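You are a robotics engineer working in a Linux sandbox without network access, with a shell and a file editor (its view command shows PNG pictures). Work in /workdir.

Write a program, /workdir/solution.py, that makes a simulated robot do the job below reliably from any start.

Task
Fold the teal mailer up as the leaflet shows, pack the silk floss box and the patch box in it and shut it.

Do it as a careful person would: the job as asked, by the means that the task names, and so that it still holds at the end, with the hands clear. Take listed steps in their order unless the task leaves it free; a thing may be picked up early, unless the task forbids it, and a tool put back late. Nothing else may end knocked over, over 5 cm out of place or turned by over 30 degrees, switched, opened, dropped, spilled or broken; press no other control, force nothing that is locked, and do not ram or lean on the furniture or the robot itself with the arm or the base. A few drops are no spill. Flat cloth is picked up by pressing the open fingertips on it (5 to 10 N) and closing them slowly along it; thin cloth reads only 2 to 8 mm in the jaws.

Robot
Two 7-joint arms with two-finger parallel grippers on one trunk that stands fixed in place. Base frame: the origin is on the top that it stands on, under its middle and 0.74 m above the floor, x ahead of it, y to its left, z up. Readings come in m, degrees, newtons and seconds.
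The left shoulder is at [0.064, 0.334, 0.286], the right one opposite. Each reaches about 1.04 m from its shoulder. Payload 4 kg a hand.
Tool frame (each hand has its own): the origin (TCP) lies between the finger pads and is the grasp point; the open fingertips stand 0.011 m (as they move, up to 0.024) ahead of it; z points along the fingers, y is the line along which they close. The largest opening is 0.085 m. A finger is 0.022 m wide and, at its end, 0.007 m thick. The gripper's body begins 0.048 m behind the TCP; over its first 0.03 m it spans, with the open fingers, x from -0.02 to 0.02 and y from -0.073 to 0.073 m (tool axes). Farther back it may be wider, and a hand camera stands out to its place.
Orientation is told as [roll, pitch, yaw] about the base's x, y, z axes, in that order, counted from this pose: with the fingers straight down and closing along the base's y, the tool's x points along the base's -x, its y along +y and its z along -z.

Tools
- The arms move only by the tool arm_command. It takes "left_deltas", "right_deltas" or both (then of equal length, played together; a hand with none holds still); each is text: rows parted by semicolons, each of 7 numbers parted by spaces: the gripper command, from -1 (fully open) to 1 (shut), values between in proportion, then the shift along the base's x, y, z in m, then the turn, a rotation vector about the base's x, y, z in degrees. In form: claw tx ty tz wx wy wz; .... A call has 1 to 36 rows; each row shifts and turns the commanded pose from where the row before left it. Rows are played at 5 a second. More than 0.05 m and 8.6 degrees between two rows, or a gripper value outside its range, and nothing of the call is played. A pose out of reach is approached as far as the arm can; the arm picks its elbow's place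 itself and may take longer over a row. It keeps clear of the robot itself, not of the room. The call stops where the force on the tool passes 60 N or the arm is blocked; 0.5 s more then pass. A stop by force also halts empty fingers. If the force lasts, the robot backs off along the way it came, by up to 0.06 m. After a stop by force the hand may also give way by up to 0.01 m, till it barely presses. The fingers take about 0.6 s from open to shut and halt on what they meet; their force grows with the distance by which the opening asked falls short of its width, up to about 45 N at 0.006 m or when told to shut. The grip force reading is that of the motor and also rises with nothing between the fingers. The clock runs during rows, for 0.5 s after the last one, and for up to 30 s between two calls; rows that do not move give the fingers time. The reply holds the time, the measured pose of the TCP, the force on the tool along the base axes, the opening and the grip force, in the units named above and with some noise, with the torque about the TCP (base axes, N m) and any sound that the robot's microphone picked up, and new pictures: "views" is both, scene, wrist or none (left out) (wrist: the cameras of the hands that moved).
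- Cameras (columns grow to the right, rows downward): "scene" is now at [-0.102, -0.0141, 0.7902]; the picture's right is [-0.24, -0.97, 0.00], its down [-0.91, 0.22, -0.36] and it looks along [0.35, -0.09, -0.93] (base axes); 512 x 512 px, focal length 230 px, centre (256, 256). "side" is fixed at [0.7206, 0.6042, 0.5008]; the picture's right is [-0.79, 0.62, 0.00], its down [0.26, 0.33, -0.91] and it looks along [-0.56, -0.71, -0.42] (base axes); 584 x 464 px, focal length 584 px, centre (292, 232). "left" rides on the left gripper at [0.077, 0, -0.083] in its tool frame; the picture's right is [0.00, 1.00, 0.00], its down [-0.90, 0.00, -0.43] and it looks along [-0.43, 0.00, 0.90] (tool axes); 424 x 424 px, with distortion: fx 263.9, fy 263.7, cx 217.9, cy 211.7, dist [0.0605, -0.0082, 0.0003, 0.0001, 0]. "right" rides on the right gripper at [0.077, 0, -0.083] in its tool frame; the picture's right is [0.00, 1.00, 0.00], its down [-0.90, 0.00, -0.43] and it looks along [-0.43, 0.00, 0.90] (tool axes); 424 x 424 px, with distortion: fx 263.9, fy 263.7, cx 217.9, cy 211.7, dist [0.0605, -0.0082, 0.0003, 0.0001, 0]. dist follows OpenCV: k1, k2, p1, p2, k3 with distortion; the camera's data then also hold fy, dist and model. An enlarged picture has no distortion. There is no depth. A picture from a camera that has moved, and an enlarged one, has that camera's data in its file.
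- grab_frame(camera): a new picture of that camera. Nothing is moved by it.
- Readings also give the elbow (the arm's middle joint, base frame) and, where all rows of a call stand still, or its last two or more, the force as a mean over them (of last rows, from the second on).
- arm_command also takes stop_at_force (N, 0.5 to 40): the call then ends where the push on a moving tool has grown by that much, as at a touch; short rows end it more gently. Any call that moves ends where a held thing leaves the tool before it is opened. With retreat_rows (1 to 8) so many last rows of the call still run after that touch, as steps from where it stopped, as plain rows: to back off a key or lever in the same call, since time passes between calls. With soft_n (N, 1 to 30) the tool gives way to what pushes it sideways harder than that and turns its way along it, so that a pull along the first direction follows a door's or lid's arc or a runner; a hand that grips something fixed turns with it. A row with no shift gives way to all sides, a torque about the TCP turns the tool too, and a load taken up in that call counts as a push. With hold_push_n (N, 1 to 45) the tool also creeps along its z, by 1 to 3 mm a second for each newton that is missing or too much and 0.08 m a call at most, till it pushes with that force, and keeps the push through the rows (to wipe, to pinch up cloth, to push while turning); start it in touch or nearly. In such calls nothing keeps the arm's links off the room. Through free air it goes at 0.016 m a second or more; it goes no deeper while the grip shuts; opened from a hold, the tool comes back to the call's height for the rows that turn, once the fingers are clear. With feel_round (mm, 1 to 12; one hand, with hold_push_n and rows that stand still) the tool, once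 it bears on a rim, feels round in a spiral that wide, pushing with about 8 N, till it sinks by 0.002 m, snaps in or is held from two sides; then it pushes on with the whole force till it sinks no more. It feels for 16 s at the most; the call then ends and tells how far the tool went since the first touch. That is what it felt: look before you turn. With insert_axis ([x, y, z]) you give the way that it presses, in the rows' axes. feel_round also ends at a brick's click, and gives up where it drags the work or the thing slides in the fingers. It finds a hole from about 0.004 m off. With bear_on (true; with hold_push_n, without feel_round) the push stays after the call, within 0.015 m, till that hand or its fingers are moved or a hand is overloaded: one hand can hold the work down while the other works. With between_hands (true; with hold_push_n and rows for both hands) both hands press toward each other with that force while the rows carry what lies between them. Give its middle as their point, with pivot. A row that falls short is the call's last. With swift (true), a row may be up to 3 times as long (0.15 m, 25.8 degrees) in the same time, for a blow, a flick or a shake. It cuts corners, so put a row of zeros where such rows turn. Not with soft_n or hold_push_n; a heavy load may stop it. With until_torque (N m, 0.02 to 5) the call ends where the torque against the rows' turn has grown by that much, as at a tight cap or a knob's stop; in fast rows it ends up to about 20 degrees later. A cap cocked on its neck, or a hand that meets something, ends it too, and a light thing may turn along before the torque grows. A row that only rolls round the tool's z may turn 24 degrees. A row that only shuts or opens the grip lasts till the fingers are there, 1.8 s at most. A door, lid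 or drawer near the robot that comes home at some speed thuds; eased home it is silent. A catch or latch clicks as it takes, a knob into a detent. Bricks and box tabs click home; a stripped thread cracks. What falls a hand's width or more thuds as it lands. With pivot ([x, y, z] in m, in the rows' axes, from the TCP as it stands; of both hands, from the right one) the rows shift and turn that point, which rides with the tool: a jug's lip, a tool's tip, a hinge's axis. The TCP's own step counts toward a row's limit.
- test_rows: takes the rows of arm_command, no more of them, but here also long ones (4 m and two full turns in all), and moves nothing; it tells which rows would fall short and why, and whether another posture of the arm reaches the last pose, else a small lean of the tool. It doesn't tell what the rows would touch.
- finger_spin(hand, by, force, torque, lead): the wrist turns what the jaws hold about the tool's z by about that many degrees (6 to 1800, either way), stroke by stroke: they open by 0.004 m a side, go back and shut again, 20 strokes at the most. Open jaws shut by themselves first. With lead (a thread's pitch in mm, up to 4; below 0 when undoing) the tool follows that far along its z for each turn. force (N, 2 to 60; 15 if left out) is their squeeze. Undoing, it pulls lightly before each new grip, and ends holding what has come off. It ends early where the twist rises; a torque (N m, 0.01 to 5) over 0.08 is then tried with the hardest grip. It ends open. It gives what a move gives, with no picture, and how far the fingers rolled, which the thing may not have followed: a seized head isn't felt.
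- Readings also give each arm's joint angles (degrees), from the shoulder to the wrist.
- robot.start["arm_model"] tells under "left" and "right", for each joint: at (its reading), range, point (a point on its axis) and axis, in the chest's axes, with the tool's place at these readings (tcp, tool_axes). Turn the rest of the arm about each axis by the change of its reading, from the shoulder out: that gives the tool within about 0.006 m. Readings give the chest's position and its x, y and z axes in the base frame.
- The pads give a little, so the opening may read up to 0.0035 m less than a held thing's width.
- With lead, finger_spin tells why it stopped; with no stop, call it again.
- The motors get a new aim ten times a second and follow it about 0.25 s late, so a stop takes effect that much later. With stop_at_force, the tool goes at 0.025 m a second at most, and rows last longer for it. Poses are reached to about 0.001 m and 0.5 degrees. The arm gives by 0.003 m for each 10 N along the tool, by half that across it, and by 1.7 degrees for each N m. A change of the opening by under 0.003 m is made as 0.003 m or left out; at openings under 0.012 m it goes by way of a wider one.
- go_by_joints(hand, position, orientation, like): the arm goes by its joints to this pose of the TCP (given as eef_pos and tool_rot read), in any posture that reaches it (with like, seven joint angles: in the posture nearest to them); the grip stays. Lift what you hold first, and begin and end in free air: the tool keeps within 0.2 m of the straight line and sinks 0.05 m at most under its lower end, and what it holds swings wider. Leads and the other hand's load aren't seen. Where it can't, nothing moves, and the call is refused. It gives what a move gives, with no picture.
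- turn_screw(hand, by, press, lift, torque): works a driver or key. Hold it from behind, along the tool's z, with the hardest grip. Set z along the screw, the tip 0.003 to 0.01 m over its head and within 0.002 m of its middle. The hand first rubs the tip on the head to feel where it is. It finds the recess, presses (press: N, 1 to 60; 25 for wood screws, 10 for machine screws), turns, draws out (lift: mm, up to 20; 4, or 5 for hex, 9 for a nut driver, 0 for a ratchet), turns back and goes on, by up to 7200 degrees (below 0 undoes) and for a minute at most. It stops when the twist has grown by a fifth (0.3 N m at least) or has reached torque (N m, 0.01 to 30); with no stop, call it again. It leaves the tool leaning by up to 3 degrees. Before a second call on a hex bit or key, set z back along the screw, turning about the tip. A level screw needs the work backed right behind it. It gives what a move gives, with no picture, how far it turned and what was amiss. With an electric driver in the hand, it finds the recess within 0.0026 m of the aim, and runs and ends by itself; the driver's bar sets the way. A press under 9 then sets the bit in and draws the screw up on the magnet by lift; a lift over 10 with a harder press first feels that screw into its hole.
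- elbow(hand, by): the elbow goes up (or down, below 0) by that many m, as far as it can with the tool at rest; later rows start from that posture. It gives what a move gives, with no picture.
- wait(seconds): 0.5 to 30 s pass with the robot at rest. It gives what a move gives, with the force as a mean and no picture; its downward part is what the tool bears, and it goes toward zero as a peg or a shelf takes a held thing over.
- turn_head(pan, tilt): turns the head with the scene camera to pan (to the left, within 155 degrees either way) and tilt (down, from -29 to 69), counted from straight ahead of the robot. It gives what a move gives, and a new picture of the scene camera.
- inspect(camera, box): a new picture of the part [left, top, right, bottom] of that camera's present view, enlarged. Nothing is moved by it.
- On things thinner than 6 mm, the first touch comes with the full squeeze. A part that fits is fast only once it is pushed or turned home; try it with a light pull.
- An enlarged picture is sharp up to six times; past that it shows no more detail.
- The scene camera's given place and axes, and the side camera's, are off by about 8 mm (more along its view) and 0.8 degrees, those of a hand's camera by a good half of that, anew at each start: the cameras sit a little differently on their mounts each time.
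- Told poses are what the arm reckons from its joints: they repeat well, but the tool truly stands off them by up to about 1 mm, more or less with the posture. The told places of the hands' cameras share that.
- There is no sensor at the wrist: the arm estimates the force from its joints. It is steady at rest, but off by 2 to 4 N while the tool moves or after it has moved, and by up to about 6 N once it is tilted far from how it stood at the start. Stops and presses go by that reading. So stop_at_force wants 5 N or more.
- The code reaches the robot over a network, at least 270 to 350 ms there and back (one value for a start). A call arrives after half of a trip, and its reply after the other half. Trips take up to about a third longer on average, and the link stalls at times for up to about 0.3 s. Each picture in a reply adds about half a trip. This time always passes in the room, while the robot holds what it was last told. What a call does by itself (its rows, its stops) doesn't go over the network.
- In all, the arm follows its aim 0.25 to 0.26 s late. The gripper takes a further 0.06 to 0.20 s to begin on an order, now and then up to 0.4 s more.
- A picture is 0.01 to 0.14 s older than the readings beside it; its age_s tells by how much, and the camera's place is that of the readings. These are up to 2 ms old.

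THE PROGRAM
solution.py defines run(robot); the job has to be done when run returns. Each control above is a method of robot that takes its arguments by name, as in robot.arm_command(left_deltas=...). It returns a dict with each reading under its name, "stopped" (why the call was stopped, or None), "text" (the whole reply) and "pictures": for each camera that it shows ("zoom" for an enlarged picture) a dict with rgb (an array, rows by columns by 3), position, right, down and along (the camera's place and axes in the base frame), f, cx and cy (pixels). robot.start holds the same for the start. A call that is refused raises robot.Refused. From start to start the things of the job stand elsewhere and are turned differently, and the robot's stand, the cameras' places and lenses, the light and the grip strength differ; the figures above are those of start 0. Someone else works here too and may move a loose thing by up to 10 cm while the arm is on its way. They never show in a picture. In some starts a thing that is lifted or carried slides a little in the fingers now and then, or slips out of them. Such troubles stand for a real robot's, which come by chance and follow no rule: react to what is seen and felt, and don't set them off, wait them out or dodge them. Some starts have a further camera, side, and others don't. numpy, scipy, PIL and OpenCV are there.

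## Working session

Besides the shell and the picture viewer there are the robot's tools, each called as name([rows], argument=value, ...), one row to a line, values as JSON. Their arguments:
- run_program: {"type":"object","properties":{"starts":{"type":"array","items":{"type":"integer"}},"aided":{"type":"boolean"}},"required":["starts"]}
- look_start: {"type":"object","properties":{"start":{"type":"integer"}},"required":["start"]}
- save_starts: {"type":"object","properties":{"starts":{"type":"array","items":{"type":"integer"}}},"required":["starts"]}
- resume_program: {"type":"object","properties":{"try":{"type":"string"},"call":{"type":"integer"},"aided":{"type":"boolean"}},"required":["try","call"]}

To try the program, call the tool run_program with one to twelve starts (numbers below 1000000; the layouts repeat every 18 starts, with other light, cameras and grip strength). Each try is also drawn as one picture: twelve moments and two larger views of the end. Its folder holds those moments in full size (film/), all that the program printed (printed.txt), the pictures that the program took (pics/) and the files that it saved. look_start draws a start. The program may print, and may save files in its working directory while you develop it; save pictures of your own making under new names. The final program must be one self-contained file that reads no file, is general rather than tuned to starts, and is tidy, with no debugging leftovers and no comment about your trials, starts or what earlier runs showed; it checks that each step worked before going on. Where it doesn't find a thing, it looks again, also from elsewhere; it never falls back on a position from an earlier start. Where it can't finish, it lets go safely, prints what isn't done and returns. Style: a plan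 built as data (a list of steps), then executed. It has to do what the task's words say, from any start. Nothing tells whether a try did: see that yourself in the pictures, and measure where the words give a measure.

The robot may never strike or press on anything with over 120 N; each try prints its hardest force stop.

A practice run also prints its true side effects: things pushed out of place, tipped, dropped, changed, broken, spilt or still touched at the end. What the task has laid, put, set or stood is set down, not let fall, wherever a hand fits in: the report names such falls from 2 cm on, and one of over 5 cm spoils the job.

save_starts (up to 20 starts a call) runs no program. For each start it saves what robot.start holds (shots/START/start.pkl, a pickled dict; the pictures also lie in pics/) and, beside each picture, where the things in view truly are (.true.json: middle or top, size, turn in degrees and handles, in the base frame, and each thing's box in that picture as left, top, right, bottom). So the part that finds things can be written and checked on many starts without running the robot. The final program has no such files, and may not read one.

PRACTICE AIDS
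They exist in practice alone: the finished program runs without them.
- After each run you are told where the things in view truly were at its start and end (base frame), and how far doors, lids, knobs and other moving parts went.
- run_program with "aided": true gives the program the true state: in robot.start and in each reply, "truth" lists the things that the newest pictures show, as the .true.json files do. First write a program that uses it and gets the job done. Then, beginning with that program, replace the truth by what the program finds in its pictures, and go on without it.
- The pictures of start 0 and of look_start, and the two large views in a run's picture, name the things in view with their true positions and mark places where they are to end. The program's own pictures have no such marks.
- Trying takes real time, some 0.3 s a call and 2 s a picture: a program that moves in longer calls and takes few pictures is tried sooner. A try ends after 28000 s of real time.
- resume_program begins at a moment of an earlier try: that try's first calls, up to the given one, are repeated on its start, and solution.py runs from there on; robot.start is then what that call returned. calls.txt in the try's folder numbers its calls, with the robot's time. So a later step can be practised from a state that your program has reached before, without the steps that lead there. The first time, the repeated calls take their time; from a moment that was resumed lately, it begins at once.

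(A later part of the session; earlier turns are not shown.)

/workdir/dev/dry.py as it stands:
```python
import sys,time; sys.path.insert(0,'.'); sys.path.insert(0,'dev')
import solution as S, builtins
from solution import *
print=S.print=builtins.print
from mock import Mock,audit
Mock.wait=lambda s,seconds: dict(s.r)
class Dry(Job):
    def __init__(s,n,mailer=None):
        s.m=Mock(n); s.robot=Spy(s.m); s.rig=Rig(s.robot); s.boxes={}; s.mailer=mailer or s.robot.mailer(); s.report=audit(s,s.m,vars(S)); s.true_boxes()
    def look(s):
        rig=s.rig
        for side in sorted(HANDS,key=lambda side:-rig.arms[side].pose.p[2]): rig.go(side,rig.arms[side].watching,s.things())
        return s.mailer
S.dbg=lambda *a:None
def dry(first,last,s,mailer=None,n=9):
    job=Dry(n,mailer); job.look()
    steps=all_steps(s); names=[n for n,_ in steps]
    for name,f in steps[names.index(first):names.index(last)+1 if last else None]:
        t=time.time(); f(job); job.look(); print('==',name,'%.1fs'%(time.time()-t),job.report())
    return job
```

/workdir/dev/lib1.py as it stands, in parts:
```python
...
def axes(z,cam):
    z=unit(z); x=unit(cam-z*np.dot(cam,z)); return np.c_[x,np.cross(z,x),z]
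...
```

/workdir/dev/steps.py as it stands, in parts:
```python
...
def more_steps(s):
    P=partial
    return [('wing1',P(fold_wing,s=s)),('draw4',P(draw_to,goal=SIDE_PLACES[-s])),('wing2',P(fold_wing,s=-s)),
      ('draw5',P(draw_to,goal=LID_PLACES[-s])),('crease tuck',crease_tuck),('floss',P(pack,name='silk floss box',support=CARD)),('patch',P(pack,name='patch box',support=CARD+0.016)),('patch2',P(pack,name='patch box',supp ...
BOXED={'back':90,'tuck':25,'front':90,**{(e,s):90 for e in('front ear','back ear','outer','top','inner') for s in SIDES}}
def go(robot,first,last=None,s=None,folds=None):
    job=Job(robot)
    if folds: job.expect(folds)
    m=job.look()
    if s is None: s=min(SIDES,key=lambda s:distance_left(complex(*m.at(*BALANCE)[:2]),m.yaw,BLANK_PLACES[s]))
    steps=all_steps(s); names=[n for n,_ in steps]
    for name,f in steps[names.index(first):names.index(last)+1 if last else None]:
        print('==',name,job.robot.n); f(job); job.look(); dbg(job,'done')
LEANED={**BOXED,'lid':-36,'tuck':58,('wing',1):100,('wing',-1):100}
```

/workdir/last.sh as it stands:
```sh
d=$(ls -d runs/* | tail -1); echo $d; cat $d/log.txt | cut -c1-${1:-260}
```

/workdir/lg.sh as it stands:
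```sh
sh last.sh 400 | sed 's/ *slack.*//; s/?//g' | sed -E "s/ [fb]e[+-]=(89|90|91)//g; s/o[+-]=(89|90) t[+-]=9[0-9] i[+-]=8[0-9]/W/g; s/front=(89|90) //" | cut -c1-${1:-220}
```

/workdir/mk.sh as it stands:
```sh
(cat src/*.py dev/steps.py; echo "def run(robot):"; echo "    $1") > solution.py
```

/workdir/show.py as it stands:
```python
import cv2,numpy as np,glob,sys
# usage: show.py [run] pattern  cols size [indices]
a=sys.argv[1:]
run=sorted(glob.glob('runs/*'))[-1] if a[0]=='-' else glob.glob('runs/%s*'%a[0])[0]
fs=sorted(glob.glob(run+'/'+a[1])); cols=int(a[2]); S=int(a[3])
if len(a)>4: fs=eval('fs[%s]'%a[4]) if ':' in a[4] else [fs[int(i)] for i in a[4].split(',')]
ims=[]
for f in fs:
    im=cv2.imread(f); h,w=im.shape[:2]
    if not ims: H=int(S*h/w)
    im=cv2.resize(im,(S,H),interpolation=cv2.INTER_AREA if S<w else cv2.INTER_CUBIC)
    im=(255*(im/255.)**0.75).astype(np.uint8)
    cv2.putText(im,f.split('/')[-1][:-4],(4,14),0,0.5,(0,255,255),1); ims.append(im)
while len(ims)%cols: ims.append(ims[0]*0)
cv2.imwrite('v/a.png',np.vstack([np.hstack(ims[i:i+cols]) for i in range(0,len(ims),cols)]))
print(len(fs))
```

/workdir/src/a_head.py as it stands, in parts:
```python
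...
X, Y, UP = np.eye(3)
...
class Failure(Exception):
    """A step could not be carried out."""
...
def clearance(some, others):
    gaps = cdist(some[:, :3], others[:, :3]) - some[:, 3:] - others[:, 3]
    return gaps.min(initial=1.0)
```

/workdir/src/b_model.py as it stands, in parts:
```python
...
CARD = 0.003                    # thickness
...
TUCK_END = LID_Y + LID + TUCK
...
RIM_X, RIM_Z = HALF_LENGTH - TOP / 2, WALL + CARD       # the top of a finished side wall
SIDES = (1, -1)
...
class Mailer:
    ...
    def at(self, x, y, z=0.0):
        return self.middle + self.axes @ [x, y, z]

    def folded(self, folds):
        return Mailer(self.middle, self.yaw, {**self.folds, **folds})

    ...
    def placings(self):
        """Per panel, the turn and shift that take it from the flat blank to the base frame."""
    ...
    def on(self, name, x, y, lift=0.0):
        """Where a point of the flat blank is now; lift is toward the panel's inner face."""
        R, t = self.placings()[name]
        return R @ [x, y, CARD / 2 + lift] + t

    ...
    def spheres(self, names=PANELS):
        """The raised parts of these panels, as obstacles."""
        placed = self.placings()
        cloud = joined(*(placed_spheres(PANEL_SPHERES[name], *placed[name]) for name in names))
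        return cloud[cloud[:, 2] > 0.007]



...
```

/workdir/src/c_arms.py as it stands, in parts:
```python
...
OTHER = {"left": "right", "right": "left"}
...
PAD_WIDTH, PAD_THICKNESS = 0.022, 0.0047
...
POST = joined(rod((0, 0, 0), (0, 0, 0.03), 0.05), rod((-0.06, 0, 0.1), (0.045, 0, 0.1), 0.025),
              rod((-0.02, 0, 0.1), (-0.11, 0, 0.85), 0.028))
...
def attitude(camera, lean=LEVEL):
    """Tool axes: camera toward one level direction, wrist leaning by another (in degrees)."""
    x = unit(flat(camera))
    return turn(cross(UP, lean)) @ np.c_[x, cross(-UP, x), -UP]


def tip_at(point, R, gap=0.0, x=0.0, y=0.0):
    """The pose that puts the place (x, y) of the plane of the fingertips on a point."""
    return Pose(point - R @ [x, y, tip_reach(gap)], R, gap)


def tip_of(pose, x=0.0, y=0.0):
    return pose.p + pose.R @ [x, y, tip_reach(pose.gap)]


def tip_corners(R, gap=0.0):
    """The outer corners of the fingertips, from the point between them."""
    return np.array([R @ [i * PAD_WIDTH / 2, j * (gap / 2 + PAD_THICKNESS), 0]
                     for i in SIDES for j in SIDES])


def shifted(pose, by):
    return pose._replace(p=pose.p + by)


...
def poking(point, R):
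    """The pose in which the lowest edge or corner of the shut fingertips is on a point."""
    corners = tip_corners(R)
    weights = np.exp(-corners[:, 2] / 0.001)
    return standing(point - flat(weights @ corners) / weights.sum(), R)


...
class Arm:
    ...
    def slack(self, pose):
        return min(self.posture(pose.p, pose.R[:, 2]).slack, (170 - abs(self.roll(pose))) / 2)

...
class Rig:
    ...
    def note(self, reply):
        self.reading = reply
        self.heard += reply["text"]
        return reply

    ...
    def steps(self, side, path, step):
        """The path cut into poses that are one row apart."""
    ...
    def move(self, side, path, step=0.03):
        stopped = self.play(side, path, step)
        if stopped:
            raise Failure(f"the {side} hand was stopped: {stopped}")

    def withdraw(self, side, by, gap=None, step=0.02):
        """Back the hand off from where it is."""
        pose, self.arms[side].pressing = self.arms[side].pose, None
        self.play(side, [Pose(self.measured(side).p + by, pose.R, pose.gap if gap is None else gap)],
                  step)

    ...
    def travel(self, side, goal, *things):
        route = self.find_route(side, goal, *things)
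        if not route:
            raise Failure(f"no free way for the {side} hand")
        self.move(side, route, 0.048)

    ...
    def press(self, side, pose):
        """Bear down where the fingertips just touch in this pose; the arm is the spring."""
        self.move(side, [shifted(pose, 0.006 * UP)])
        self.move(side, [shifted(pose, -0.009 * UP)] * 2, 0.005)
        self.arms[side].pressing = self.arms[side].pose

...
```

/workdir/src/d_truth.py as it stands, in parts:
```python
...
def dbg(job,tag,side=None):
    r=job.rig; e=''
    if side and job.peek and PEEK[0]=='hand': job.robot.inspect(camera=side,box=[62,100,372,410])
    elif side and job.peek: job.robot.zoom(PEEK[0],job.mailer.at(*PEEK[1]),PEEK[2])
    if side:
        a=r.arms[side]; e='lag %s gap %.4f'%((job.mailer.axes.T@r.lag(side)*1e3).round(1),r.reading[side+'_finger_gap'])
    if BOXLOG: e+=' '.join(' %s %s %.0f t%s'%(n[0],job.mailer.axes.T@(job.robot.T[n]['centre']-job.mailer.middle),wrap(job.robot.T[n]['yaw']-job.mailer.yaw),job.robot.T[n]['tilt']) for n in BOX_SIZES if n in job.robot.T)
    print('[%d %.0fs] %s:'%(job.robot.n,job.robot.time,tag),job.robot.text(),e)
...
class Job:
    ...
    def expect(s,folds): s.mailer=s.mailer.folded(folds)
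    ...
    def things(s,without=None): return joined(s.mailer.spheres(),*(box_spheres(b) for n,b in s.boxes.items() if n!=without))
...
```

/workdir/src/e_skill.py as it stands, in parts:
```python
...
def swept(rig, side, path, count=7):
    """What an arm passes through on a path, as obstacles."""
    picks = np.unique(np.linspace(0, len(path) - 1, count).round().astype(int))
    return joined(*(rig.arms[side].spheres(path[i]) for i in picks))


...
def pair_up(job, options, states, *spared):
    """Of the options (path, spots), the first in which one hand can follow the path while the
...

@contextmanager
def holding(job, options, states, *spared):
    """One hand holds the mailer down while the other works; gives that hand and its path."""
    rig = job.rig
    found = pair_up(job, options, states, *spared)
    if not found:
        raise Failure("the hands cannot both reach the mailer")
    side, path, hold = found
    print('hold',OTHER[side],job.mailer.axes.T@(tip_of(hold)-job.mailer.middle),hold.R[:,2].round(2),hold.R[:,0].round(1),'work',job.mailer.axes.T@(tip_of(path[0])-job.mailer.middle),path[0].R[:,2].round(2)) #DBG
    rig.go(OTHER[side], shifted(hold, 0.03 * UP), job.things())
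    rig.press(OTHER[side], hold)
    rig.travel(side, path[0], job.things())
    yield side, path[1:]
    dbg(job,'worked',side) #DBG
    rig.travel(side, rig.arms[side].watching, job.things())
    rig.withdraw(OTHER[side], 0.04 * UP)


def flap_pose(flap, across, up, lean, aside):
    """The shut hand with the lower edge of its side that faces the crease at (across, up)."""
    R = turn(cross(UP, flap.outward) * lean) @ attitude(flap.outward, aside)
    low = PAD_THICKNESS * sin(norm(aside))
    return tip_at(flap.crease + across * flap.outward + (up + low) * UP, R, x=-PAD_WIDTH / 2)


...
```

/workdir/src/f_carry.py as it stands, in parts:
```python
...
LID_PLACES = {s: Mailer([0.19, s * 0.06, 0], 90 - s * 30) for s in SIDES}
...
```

View /workdir/v/a.png

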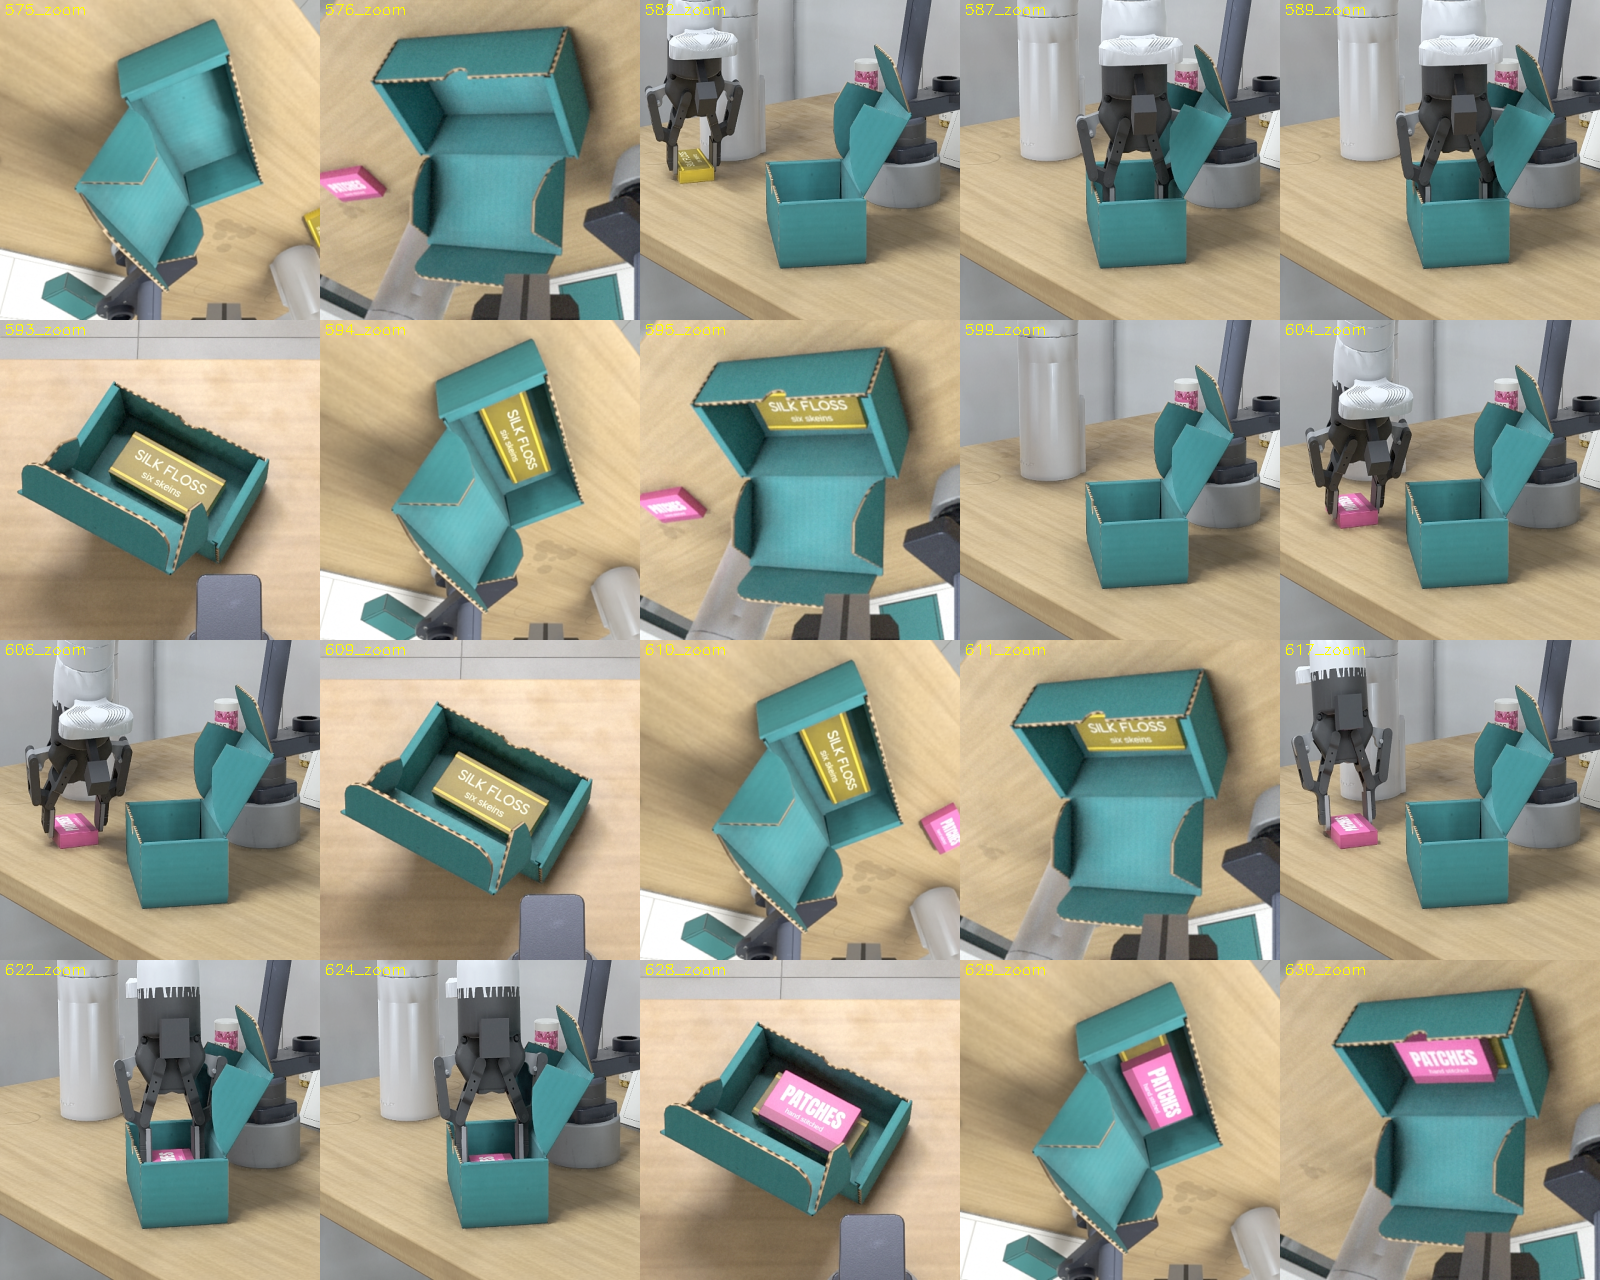

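```bash
cd /workdir && python3 - <<'E'
p='src/e_skill.py'; s=open(p).read()
a=s.index('@contextmanager'); b=s.index('def flap_pose')
s=s[:a]+'''@contextmanager
def working(job, side, path, hold):
    """One hand holds the mailer down while the other works; gives that hand and its path."""
    rig = job.rig
    print('hold',OTHER[side],job.mailer.axes.T@(tip_of(hold)-job.mailer.middle),hold.R[:,2].round(2),hold.R[:,0].round(1),'work',job.mailer.axes.T@(tip_of(path[0])-job.mailer.middle),path[0].R[:,2].round(2)) #DBG
    rig.go(OTHER[side], shifted(hold, 0.03 * UP), job.things())
    rig.press(OTHER[side], hold)
    rig.travel(side, path[0], job.things())
    yield side, path[1:]
    dbg(job,'worked',side) #DBG
    rig.travel(side, rig.arms[side].watching, job.things())
    rig.withdraw(OTHER[side], 0.04 * UP)


def holding(job, options, states, *spared):
    found = pair_up(job, options, states, *spared)
    if not found:
        raise Failure("the hands cannot both reach the mailer")
    return working(job, *found)


'''+s[b:]
open(p,'w').write(s)
open('src/k_shut.py','w').write('''# ---------------------------------------------------------------- shutting the lid

def tucking_path(mailer, camera):
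    """The shut fingertips bring the lid over by its tuck flap and steer that behind the front wall."""
    path = []
    stages = np.array([(mailer.folds["lid"], mailer.folds["tuck"]), (-15, 78), (15, 92), (40, 112),
                       (52, 121), (68, 119)])
    for k in np.arange(0, len(stages) - 0.9, 0.25):
        lid, tuck = (np.interp(k, range(len(stages)), column) for column in stages.T)
        now = mailer.folded({"lid": lid, "tuck": tuck})
        R = attitude(camera, -np.interp(lid + tuck, (20, 90, 170), (0, 10, 35)) * mailer.y)
        inward = now.placings()["tuck"][0][:, 2]
        lead = (tip_corners(R) @ inward).max()
        path.append(tip_at(now.on("tuck", 0, TUCK_END - 0.02, -CARD / 2) - lead * inward, R))
    behind = shifted(path[0], 0.02 * mailer.y)
    return [shifted(behind, 0.05 * UP), behind] + path


def shut_lid(job):
    rig, mailer = job.rig, job.mailer
    far = np.sign(mailer.x[0]) * mailer.x
    side = "right" if far[1] > 0 else "left"
    spot = mailer.at(0, -0.012, RIM_Z) + (RIM_X + 0.0015) * far
    holds = [poking(spot, attitude(facing * mailer.y, 42 * far)) for facing in SIDES]
    hold = max(holds, key=rig.arms[OTHER[side]].slack)
    path = tucking_path(mailer, -far)
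    print([round(rig.arms[side].slack(p)) for p in path],rig.arms[OTHER[side]].slack(hold),clearance(swept(rig,side,path),rig.arms[OTHER[side]].spheres(hold))) #DBG
    with working(job, side, path, hold) as (side, path):
        for k in range(0,len(path),3):
            rig.move(side, path[k:k+3], 0.01)
            dbg(job,'tuck',side) #DBG
        for k in range(3):
            rig.withdraw(side, -0.004 * mailer.y)
            dbg(job,'off',side) #DBG
        rig.withdraw(side, -0.02 * mailer.y + 0.02 * UP)
        job.expect({"lid": 62, "tuck": 105})


''')
p='dev/steps.py'; s=open(p).read()
s=s.replace("('patch2',P(pack,name='patch box',support=CARD+0.016))]","('patch2',P(pack,name='patch box',support=CARD+0.016)),('shut',shut_lid)]")
open(p,'w').write(s)
E
cat > dev/w2.py <<'E'
from dry import *
dry('shut',None,-1,LID_PLACES[1].folded(LEANED))
E
sh mk.sh "PEEK[:]='side',(0,0.0,0.08),0.3; go(robot,'shut','shut',s=-1,folds=LEANED)"; python3 dev/w2.py
```

```text
[8, 8, 7, 5, 3, 1, -1, -3, -5, -1, 2, 6, 10, 13, 16, 17, 18, 20, 20, 21, 21, 21, 22] 8.976969318282812 0.06758412742777685
hold left [ 0.0779 -0.012   0.0629] [-0.33 -0.58 -0.74] [-0.9  0.5 -0. ] work [0.     0.1153 0.2121] [-0.  0. -1.]
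== shut 0.4s {'slack': ((-4.7), 'right', 9, (0.178, 0.067, 0.179)), 'room': (0.048, 'right', 5, (0.108, 0.086, 0.245))}
```

resume_program(try="077_start9", call=565, aided=true)

```text
start 9: the program crashed; ended at 1151 s after 37 calls; force stops 0; side effects: gift mailer right side is still touched; gift mailer right roll is still touched; picture: runs/078_start9/film.png
truly, at the start (base frame, m): teal mailer middle [0.107, 0.148, 0.002], turned -175.0 degrees; silk floss box middle [0.166, -0.272, 0.008], turned -117.0 degrees; teal mailer inside top [0.107, 0.144, 0.003], turned -175.0 degrees; patch box middle [0.184, 0.39, 0.008], turned -107.0 degrees; teal mailer left inner wall middle [0.281, 0.162, 0.002], turned to -0.0 degrees (shut 90.0, open 0.0); teal mailer left wall top middle [0.25, 0.159, 0.002], turned to -0.0 degrees (shut 90.0, open 0.0); teal mailer left back ear middle [0.213, 0.082, 0.002], turned to 0.0 degrees (shut 90.0, open 0.0); teal mailer left outer wall middle [0.219, 0.157, 0.002], turned to -0.0 degrees (shut 90.0, open 0.0); teal mailer left lid wing middle [0.211, 0.006, 0.002], turned to 0.0 degrees (shut 90.0, open 0.0); teal mailer left front ear middle [0.201, 0.23, 0.002], turned to -0.0 degrees (shut 90.0, open 0.0); teal mailer back wall middle [0.113, 0.072, 0.002], turned to -0.0 degrees (shut 90.0, open 0.0)
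truly, at the end (base frame, m): teal mailer middle [0.192, 0.061, 0.002], turned 61.0 degrees; silk floss box middle [0.193, 0.061, 0.011], turned -121.0 degrees; teal mailer inside top [0.188, 0.063, 0.003], turned 61.0 degrees; patch box middle [0.192, 0.06, 0.027], turned -119.0 degrees; teal mailer right wall top middle [0.23, 0.13, 0.058], turned to 94.1 degrees (shut 90.0, open 0.0); teal mailer right lid wing middle [0.213, 0.125, 0.094], turned to 103.3 degrees (shut 90.0, open 0.0); teal mailer right outer wall middle [0.232, 0.133, 0.03], turned to 90.4 degrees (shut 90.0, open 0.0); teal mailer right inner wall middle [0.229, 0.127, 0.03], turned to 85.1 degrees (shut 90.0, open 0.0); teal mailer front wall middle [0.233, 0.037, 0.03], turned to 89.7 degrees (shut 90.0, open 0.0); teal mailer tuck flap middle [0.2, 0.056, 0.145], turned to 68.7 degrees (shut 90.0, open 0.0); teal mailer lid middle [0.164, 0.076, 0.102], turned to 20.5 degrees (shut 90.0, open 0.0); teal mailer left lid wing middle [0.148, 0.008, 0.094], turned to 103.2 degrees (shut 90.0, open 0.0); teal mailer back wall middle [0.15, 0.084, 0.03], turned to 90.0 degrees (shut 90.0, open 0.0); teal mailer left front ear middle [0.176, -0.023, 0.029], turned to 89.4 degrees (shut 90.0, open 0.0); teal mailer left wall top middle [0.152, -0.009, 0.058], turned to 94.6 degrees (shut 90.0, open 0.0); teal mailer left inner wall middle [0.154, -0.006, 0.03], turned to 84.7 degrees (shut 90.0, open 0.0)
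truly, parts that move: teal mailer left inner wall turns from 90 (shut) to 0 (open) degrees: -0 at the start, -0 to 84.7 on the way, 84.7 at the end; teal mailer left wall top turns from 90 (shut) to 0 (open) degrees: -0 at the start, -0 to 94.9 on the way, 94.6 at the end; teal mailer left back ear turns from 90 (shut) to 0 (open) degrees: 0 at the start, 0 to 89.4 on the way, 89.4 at the end; teal mailer left outer wall turns from 90 (shut) to 0 (open) degrees: -0 at the start, -0 to 89.5 on the way, 89.5 at the end; teal mailer left lid wing turns from 90 (shut) to 0 (open) degrees: 0 at the start, 0 to 103.3 on the way, 103.2 at the end; teal mailer left front ear turns from 90 (shut) to 0 (open) degrees: -0 at the start, -0 to 89.4 on the way, 89.4 at the end; teal mailer back wall turns from 90 (shut) to 0 (open) degrees: -0 at the start, -0 to 91.1 on the way, 90 at the end; teal mailer tuck flap turns from 90 (shut) to 0 (open) degrees: 24.1 at the start, 23.7 to 116 on the way, 68.7 at the end
Traceback (most recent call last):
  File "solution.py", line 1562, in run
    PEEK[:]='side',(0,0.0,0.08),0.3; go(robot,'shut','shut',s=-1,folds=LEANED)
                                     ~~^^^^^^^^^^^^^^^^^^^^^^^^^^^^^^^^^^^^^^^
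  File "solution.py", line 1559, in go
    print('==',name,job.robot.n); f(job); job.look(); dbg(job,'done')
                                  ~^^^^^
  File "solution.py", line 1528, in shut_lid
    with working(job, side, path, hold) as (side, path):
         ~~~~~~~^^^^^^^^^^^^^^^^^^^^^^^
  File "solution.py", line 884, in working
    rig.travel(side, rig.arms[side].watching, job.things())
    ~~~~~~~~~~^^^^^^^^^^^^^^^^^^^^^^^^^^^^^^^^^^^^^^^^^^^^^
  File "solution.py", line 529, in travel
    raise Failure(f"no free way for the {side} hand")
<run_path>.Failure: no free way for the right hand
```

```bash
cd /workdir && sh lg.sh 250; python3 show.py - 'pics/*zoom.png' 4 400 -12:
```

```text
runs/078_start9
== shut 7
[8, 8, 6, 5, 3, 1, -1, -4, -4, -1, 3, 6, 10, 13, 16, 17, 18, 20, 20, 21, 21, 21, 22] 8.508655100485782 0.06770297175063533
hold left [ 0.0779 -0.012   0.0629] [-0.32 -0.59 -0.74] [-0.9  0.5 -0. ] work [-0.      0.1179  0.2106] [-0.  0. -1.]
[15 1127s] tuck: back=90 lid=-32 tuck=65 W w+=103 W w-=103 | [0.192, 0.06, 0.002] 61  lag [-0.7  0.7 -0.6] gap 0.0000
[17 1130s] tuck: back=91 lid=-16 tuck=79 W w+=103 W w-=103 | [0.192, 0.06, 0.002] 61  lag [-0.4  0.3 -0.2] gap 0.0000
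[19 1133s] tuck: back=91 lid=6 tuck=89 W w+=103 W w-=103 | [0.192, 0.06, 0.002] 61  lag [-0.3 -0.1  0.5] gap 0.0000
[21 1136s] tuck: back=91 lid=26 tuck=100 W w+=103 W w-=103 | [0.192, 0.06, 0.002] 61  lag [ 0.  -0.9  0.4] gap 0.0000
[23 1138s] tuck: back=91 lid=41 tuck=111 W w+=103 W w-=103 | [0.192, 0.06, 0.002] 61  lag [ 0.1 -0.6  1.5] gap 0.0000
[25 1140s] tuck: back=91 lid=43 tuck=116 W w+=103 W w-=103 | [0.192, 0.06, 0.002] 61  lag [ 0.3 -1.1  1.1] gap 0.0000
[27 1142s] tuck: back=91 lid=54 tuck=116 W w+=103 W w-=103 | [0.192, 0.061, 0.002] 61  lag [-0.2 -0.5  1.3] gap 0.0000
[29 1143s] tuck: back=91 lid=55 tuck=116 W w+=103 W w-=103 | [0.192, 0.061, 0.002] 61  lag [-0.4 -0.2  1.3] gap 0.0000
[31 1145s] off: back=91 lid=50 tuck=111 W w+=103 W w-=103 | [0.192, 0.061, 0.002] 61  lag [-0.5 -0.2  0.4] gap 0.0000
[33 1146s] off: back=91 lid=48 tuck=107 W w+=103 W w-=103 | [0.192, 0.061, 0.002] 61  lag [ 0.  -0.9  0.6] gap 0.0000
[35 1148s] off: back=91 lid=20 tuck=69 W w+=103 W w-=103 | [0.192, 0.061, 0.002] 61  lag [-0.2  0.7  0.1] gap 0.0000
[37 1150s] worked: back=90 lid=20 tuck=69 W w+=103 W w-=103 | [0.192, 0.061, 0.002] 61  lag [-0.3  0.2  0.5] gap 0.0000
TIGHT right -0.016 [0.2666 0.0186 0.1038] [ 0.2667 -0.1879  0.3236]
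12
```

View /workdir/v/a.png

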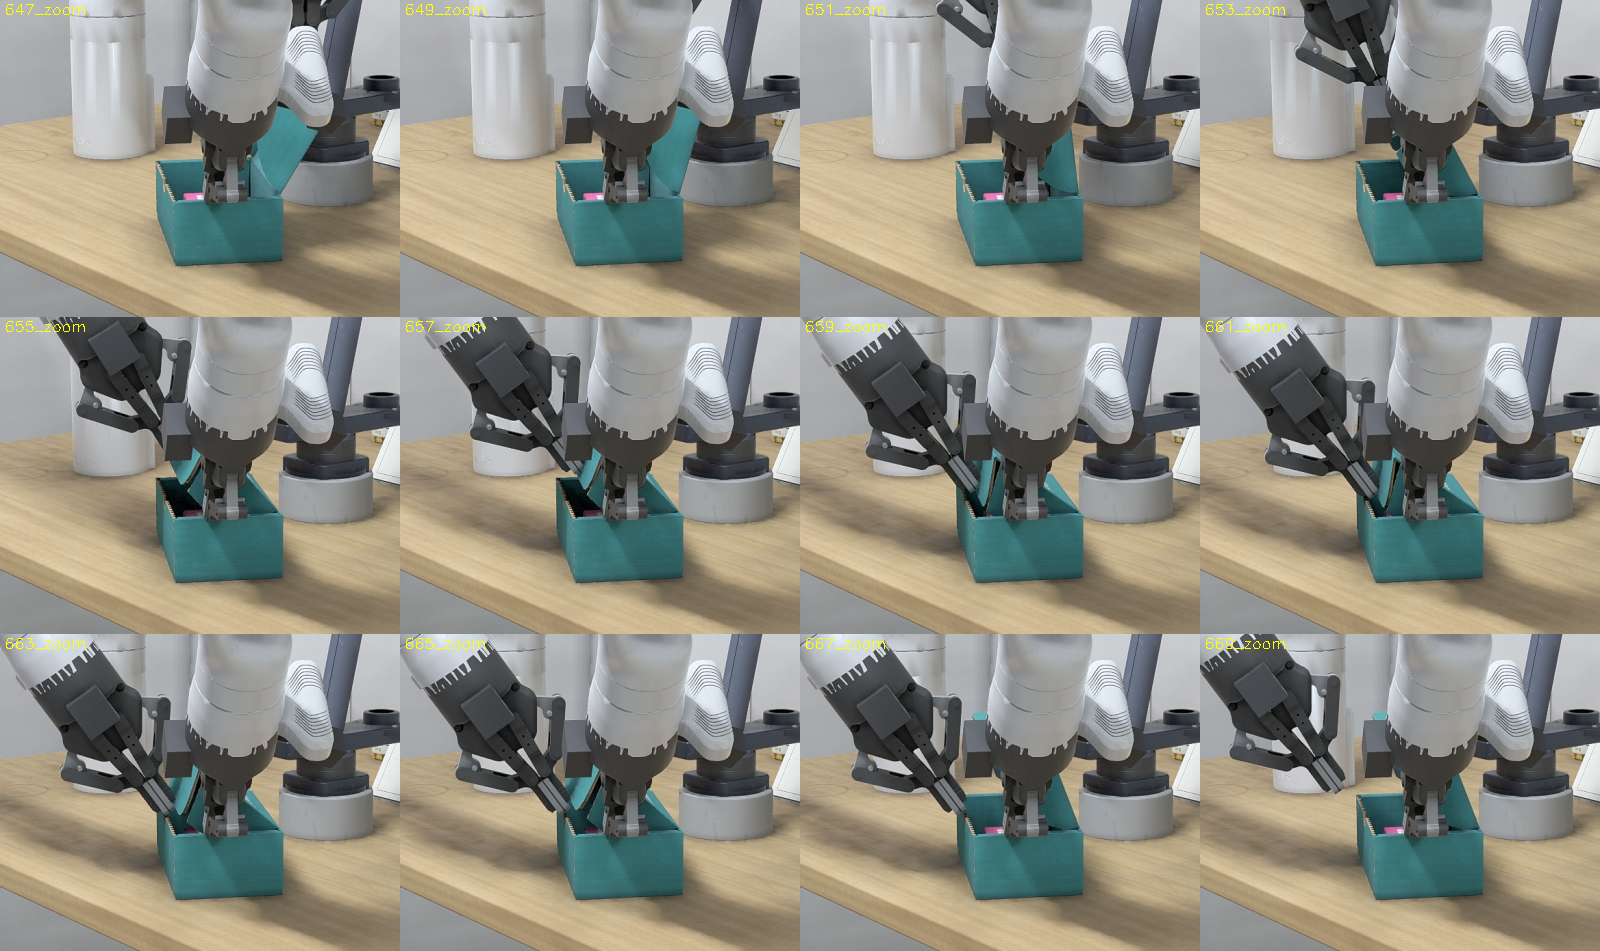

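```bash
cd /workdir && python3 - <<'E'
open('src/k_shut.py','w').write('''# ---------------------------------------------------------------- shutting the lid

STRADDLE = 0.037        # opening of a hand that has one finger on the lid and one on the tuck flap


def tucking_path(mailer, camera):
    """The front finger steers the tuck flap behind the front wall; the other one bears on the lid."""
    path = []
    stages = np.array([(mailer.folds["lid"], mailer.folds["tuck"]), (-15, 78), (15, 92), (40, 109),
                       (50, 115), (65, 114)])
    for k in np.arange(0, len(stages) - 0.9, 0.25):
        lid, tuck = (np.interp(k, range(len(stages)), column) for column in stages.T)
        now = mailer.folded({"lid": lid, "tuck": tuck})
        R = attitude(camera, -max(0, lid + tuck / 2 - 90) * mailer.y)
        inward, ahead = now.placings()["tuck"][0][:, 2], -np.sign(R[:, 1] @ mailer.y)
        touch = now.on("tuck", 0, TUCK_END - 0.021, -CARD / 2)
        path.append(tip_at(touch - abs(R[:, 1] @ inward) * PAD_THICKNESS / 2 * inward, R, STRADDLE,
                           y=ahead * (STRADDLE + PAD_THICKNESS) / 2))
    behind = shifted(path[0], 0.02 * mailer.y)
    return [shifted(behind, 0.05 * UP), behind] + path + [shifted(path[-1], -0.014 * mailer.y)]


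def shut_lid(job):
    rig, mailer = job.rig, job.mailer
    far = np.sign(mailer.x[0]) * mailer.x
    side = "right" if far[1] > 0 else "left"
    spot = mailer.at(0, -0.012, RIM_Z) + (RIM_X + 0.0015) * far
    holds = [poking(spot, attitude(facing * mailer.y, 42 * far)) for facing in SIDES]
    hold = max(holds, key=rig.arms[OTHER[side]].slack)
    paths = [tucking_path(mailer, facing * far) for facing in SIDES]
    for path in paths: print([round(rig.arms[side].slack(p)) for p in path],rig.arms[OTHER[side]].slack(hold),clearance(swept(rig,side,path),rig.arms[OTHER[side]].spheres(hold)),clearance(swept(rig,side,path),POST)) #DBG
    path = max(paths, key=lambda path: min(map(rig.arms[side].slack, path)))
    rig.go(OTHER[side], shifted(hold, 0.03 * UP), job.things())
    rig.press(OTHER[side], hold)
    rig.travel(side, path[0], job.things())
    for k in range(1,len(path),3):
        rig.move(side, path[k:k+3], 0.01)
        dbg(job,'tuck',side) #DBG
    rig.withdraw(OTHER[side], 0.012 * UP)
    rig.withdraw(OTHER[side], 0.02 * UP + 0.02 * far)
    dbg(job,'holder off',side) #DBG
    rear = max(tip_of(path[-1], y=s * STRADDLE / 2)[2] for s in SIDES)
    for k in (0.5,0.8,1):
        rig.move(side, [shifted(path[-1], k * (RIM_Z - 0.005 - rear) * UP)], 0.004)
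        dbg(job,'down',side) #DBG
    rig.note(rig.robot.wait(seconds=10))
    for k in range(2):
        rig.withdraw(side, 0.008 * UP)
        dbg(job,'up',side) #DBG
    rig.withdraw(side, 0.04 * UP)
    job.expect({"lid": 90, "tuck": 90})


''')
E
sh mk.sh "PEEK[:]='side',(0,0.0,0.08),0.3; go(robot,'shut','shut',s=-1,folds=LEANED)"; python3 dev/w2.py
```

```text
[51, 46, 45, 45, 45, 44, 44, 43, 42, 40, 39, 37, 36, 34, 32, 31, 31, 31, 32, 33, 33, 34, 34, 35] 8.976969318282812 0.016262444340125033 0.06601141541242342
[9, 9, 8, 7, 7, 6, 5, 4, 3, 3, 2, 1, 1, 1, -4, -3, 0, 4, 7, 10, 13, 16, 19, 19] 8.976969318282812 0.05401422517470897 0.046631519682508504
== shut 0.3s {'slack': ((8.9), 'left', 4, (0.248, 0.136, 0.072)), 'room': (0.022, 'right', 11, (0.203, 0.052, 0.124))}
```

resume_program(try="077_start9", call=565, aided=true)

```text
start 9: the program ran to its end; ended at 1173 s after 48 calls; force stops 0; side effects: none; picture: runs/079_start9/film.png
truly, at the start (base frame, m): teal mailer middle [0.107, 0.148, 0.002], turned -175.0 degrees; silk floss box middle [0.166, -0.272, 0.008], turned -117.0 degrees; teal mailer inside top [0.107, 0.144, 0.003], turned -175.0 degrees; patch box middle [0.184, 0.39, 0.008], turned -107.0 degrees; teal mailer left inner wall middle [0.281, 0.162, 0.002], turned to -0.0 degrees (shut 90.0, open 0.0); teal mailer left wall top middle [0.25, 0.159, 0.002], turned to -0.0 degrees (shut 90.0, open 0.0); teal mailer left back ear middle [0.213, 0.082, 0.002], turned to 0.0 degrees (shut 90.0, open 0.0); teal mailer left outer wall middle [0.219, 0.157, 0.002], turned to -0.0 degrees (shut 90.0, open 0.0); teal mailer left lid wing middle [0.211, 0.006, 0.002], turned to 0.0 degrees (shut 90.0, open 0.0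); teal mailer left front ear middle [0.201, 0.23, 0.002], turned to -0.0 degrees (shut 90.0, open 0.0); teal mailer back wall middle [0.113, 0.072, 0.002], turned to -0.0 degrees (shut 90.0, open 0.0)
truly, at the end (base frame, m): teal mailer middle [0.193, 0.06, 0.002], turned 61.0 degrees; silk floss box middle [0.194, 0.06, 0.011], turned -120.0 degrees; teal mailer inside top [0.19, 0.062, 0.003], turned 61.0 degrees; patch box middle [0.193, 0.059, 0.027], turned -119.0 degrees; teal mailer right wall top middle [0.231, 0.13, 0.058], turned to 94.1 degrees (shut 90.0, open 0.0); teal mailer right lid wing middle [0.224, 0.12, 0.036], turned to 103.3 degrees (shut 90.0, open 0.0); teal mailer right outer wall middle [0.233, 0.133, 0.03], turned to 89.5 degrees (shut 90.0, open 0.0); teal mailer right inner wall middle [0.23, 0.127, 0.03], turned to 85.2 degrees (shut 90.0, open 0.0); teal mailer lid middle [0.193, 0.06, 0.056], turned to 91.5 degrees (shut 90.0, open 0.0); teal mailer front wall middle [0.235, 0.037, 0.03], turned to 89.1 degrees (shut 90.0, open 0.0); teal mailer tuck flap middle [0.233, 0.038, 0.029], turned to 88.0 degrees (shut 90.0, open 0.0); teal mailer back wall middle [0.152, 0.082, 0.03], turned to 91.3 degrees (shut 90.0, open 0.0); teal mailer left wall top middle [0.155, -0.011, 0.058], turned to 94.4 degrees (shut 90.0, open 0.0); teal mailer left front ear middle [0.179, -0.024, 0.029], turned to 89.4 degrees (shut 90.0, open 0.0); teal mailer left lid wing middle [0.16, 0.001, 0.036], turned to 103.2 degrees (shut 90.0, open 0.0); teal mailer left outer wall middle [0.153, -0.014, 0.03], turned to 89.5 degrees (shut 90.0, open 0.0)
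truly, parts that move: teal mailer left inner wall turns from 90 (shut) to 0 (open) degrees: -0 at the start, -0 to 84.9 on the way, 84.9 at the end; teal mailer left wall top turns from 90 (shut) to 0 (open) degrees: -0 at the start, -0 to 94.6 on the way, 94.4 at the end; teal mailer left back ear turns from 90 (shut) to 0 (open) degrees: 0 at the start, 0 to 89.4 on the way, 89.4 at the end; teal mailer left outer wall turns from 90 (shut) to 0 (open) degrees: -0 at the start, -0 to 89.5 on the way, 89.5 at the end; teal mailer left lid wing turns from 90 (shut) to 0 (open) degrees: 0 at the start, 0 to 103.3 on the way, 103.2 at the end; teal mailer left front ear turns from 90 (shut) to 0 (open) degrees: -0 at the start, -0 to 89.4 on the way, 89.4 at the end; teal mailer back wall turns from 90 (shut) to 0 (open) degrees: -0 at the start, -0 to 91.3 on the way, 91.3 at the end; teal mailer right lid wing turns from 90 (shut) to 0 (open) degrees: 103.4 at the start, 103.3 to 103.4 on the way, 103.3 at the end
```

```bash
cd /workdir && sh lg.sh 250; python3 show.py - 'pics/*zoom.png' 5 320 -15:
```

```text
runs/079_start9
== shut 7
[51, 46, 45, 45, 45, 44, 44, 43, 42, 40, 39, 37, 36, 34, 32, 32, 32, 32, 33, 34, 34, 35, 35, 36] 8.508655100485782 0.01610513417473692 0.0649495837559898
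[9, 9, 8, 7, 6, 5, 5, 4, 3, 2, 1, 1, 0, 0, -5, -2, 1, 4, 7, 10, 14, 16, 19, 19] 8.508655100485782 0.05380456194957445 0.04610295841890025
[14 1122s] tuck: back=90 lid=-31 tuck=65 W w+=103 W w-=103 | [0.192, 0.06, 0.002] 61  lag [-0.1 -0.   0. ] gap 0.0367
[16 1125s] tuck: back=91 lid=-15 tuck=75 W w+=103 W w-=103 | [0.192, 0.06, 0.002] 61  lag [-0.4  0.3  0.5] gap 0.0367
[18 1128s] tuck: back=91 lid=8 tuck=86 W w+=103 W w-=103 | [0.192, 0.06, 0.002] 61  lag [-0.1 -0.3  0.5] gap 0.0373
[20 1130s] tuck: back=91 lid=28 tuck=97 W w+=103 W w-=103 | [0.192, 0.06, 0.002] 61  lag [-0.1 -0.6  0.6] gap 0.0373
[22 1132s] tuck: back=91 lid=42 tuck=108 W w+=103 W w-=103 | [0.192, 0.06, 0.002] 61  lag [-0.3 -0.9  0.6] gap 0.0373
[24 1134s] tuck: back=91 lid=45 tuck=112 W w+=103 W w-=103 | [0.192, 0.06, 0.002] 61  lag [ 0.  -0.7  0.5] gap 0.0373
[26 1136s] tuck: back=91 lid=56 tuck=112 W w+=103 W w-=103 | [0.192, 0.061, 0.002] 61  lag [-0.1  0.   0.9] gap 0.0375
[28 1138s] tuck: back=91 lid=63 tuck=106 W w+=103 W w-=103 | [0.192, 0.06, 0.002] 61  lag [-0.3  1.6  0.6] gap 0.0373
[31 1141s] holder off: back=91 lid=64 tuck=105 W w+=103 W w-=103 | [0.193, 0.06, 0.002] 61  lag [ 0.  -0.   0.6] gap 0.0373
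[33 1144s] down: back=91 lid=77 tuck=100 W w+=103 W w-=103 | [0.193, 0.06, 0.002] 62  lag [ 0.3 -0.1  0.7] gap 0.0373
[35 1146s] down: back=91 lid=86 tuck=94 W w+=103 W w-=103 | [0.193, 0.06, 0.002] 62  lag [ 0.3 -0.4  0.5] gap 0.0373
[37 1147s] down: back=91 lid=92 tuck=88 W w+=103 W w-=103 | [0.193, 0.06, 0.002] 61  lag [ 0.3 -0.2  0.7] gap 0.0373
[40 1160s] up: back=91 lid=92 tuck=88 W w+=103 W w-=103 | [0.193, 0.06, 0.002] 61  lag [-0.6  0.  -0.5] gap 0.0367
[42 1161s] up: back=91 lid=92 tuck=88 W w+=103 W w-=103 | [0.193, 0.06, 0.002] 61  lag [0.3 0.1 0. ] gap 0.0367
[48 1172s] done: back=91 lid=92 tuck=88 W w+=103 W w-=103 | [0.193, 0.06, 0.002] 61  
15
```

View /workdir/v/a.png

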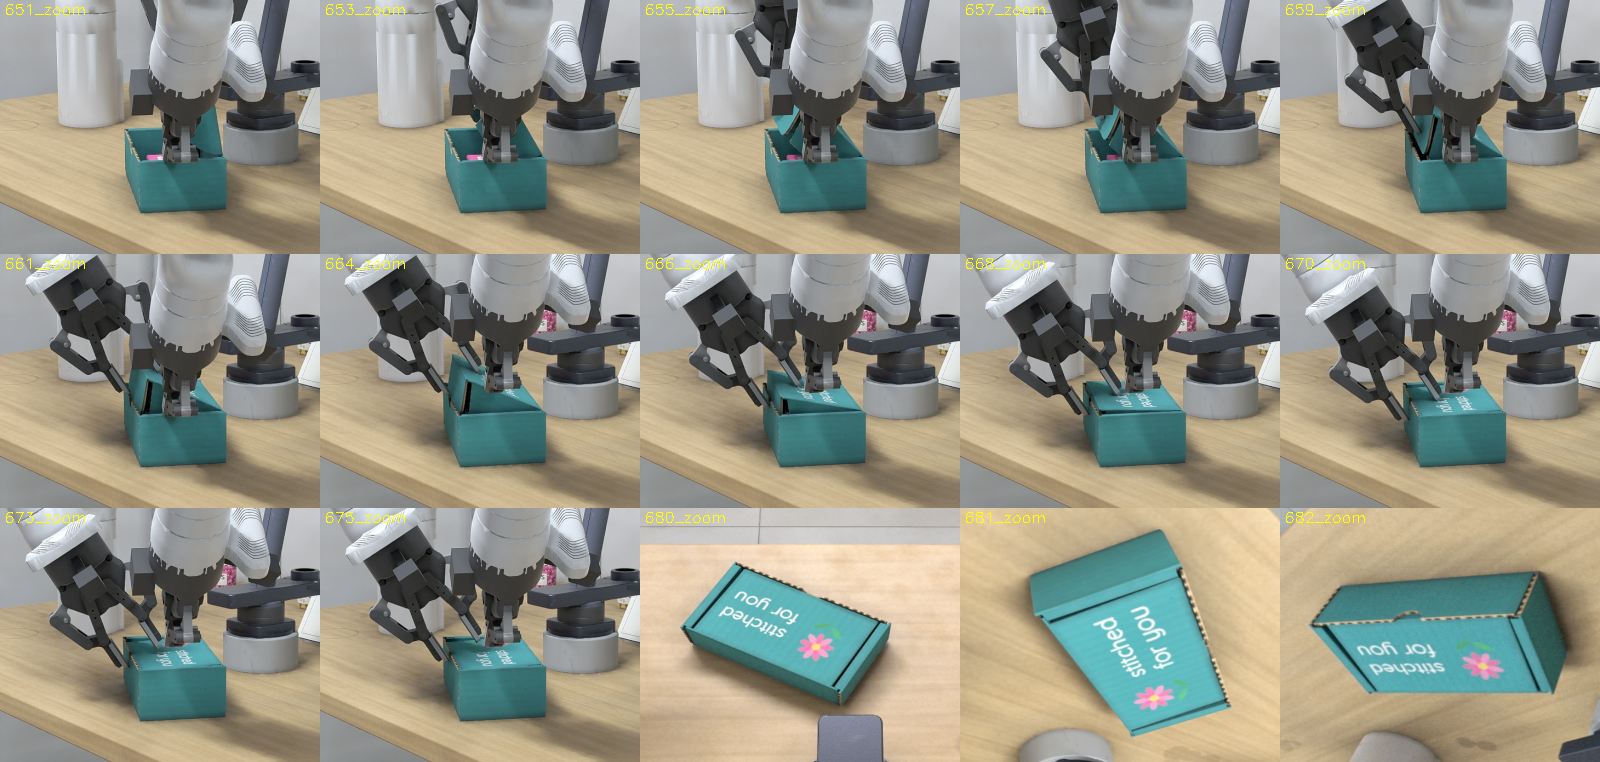

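```bash
cd /workdir && cat > dev/r2.py <<'E'
import pickle,cv2,numpy as np,sys
ims=[]
K=500
for n in map(int,sys.argv[1:]):
    c=pickle.load(open(f'shots/{n}/start.pkl','rb'))['pictures']['scene']
    xs=0.75-np.arange(0,1.05*K)/K; ys=0.9-np.arange(0,1.8*K)/K
    P=np.stack([*np.meshgrid(xs,ys,indexing='ij'),np.zeros((len(xs),len(ys)))],-1)-c['position']
    z=P@c['along']; u=c['cx']+c['f']*(P@c['right'])/z; v=c['cy']+c['f']*(P@c['down'])/z
    im=cv2.remap(c['rgb'][...,::-1].copy(),np.float32(u),np.float32(v),cv2.INTER_LINEAR)
    for x in (0,0.3,0.4): cv2.line(im,(0,int((0.75-x)*K)),(2000,int((0.75-x)*K)),(0,0,255))
    for y in np.arange(-0.8,0.81,0.2): cv2.line(im,(int((0.9-y)*K),0),(int((0.9-y)*K),2000),(255,0,0))
    cv2.putText(im,str(n),(5,30),0,1,(0,255,255),2); ims.append(im)
while len(ims)%2: ims.append(ims[0]*0)
cv2.imwrite('v/a.png',np.vstack([np.hstack(ims[i:i+2]) for i in range(0,len(ims),2)]))
E
python3 dev/r2.py 3 5 7 8 12 14 15 17
```

```text
(no output)
```

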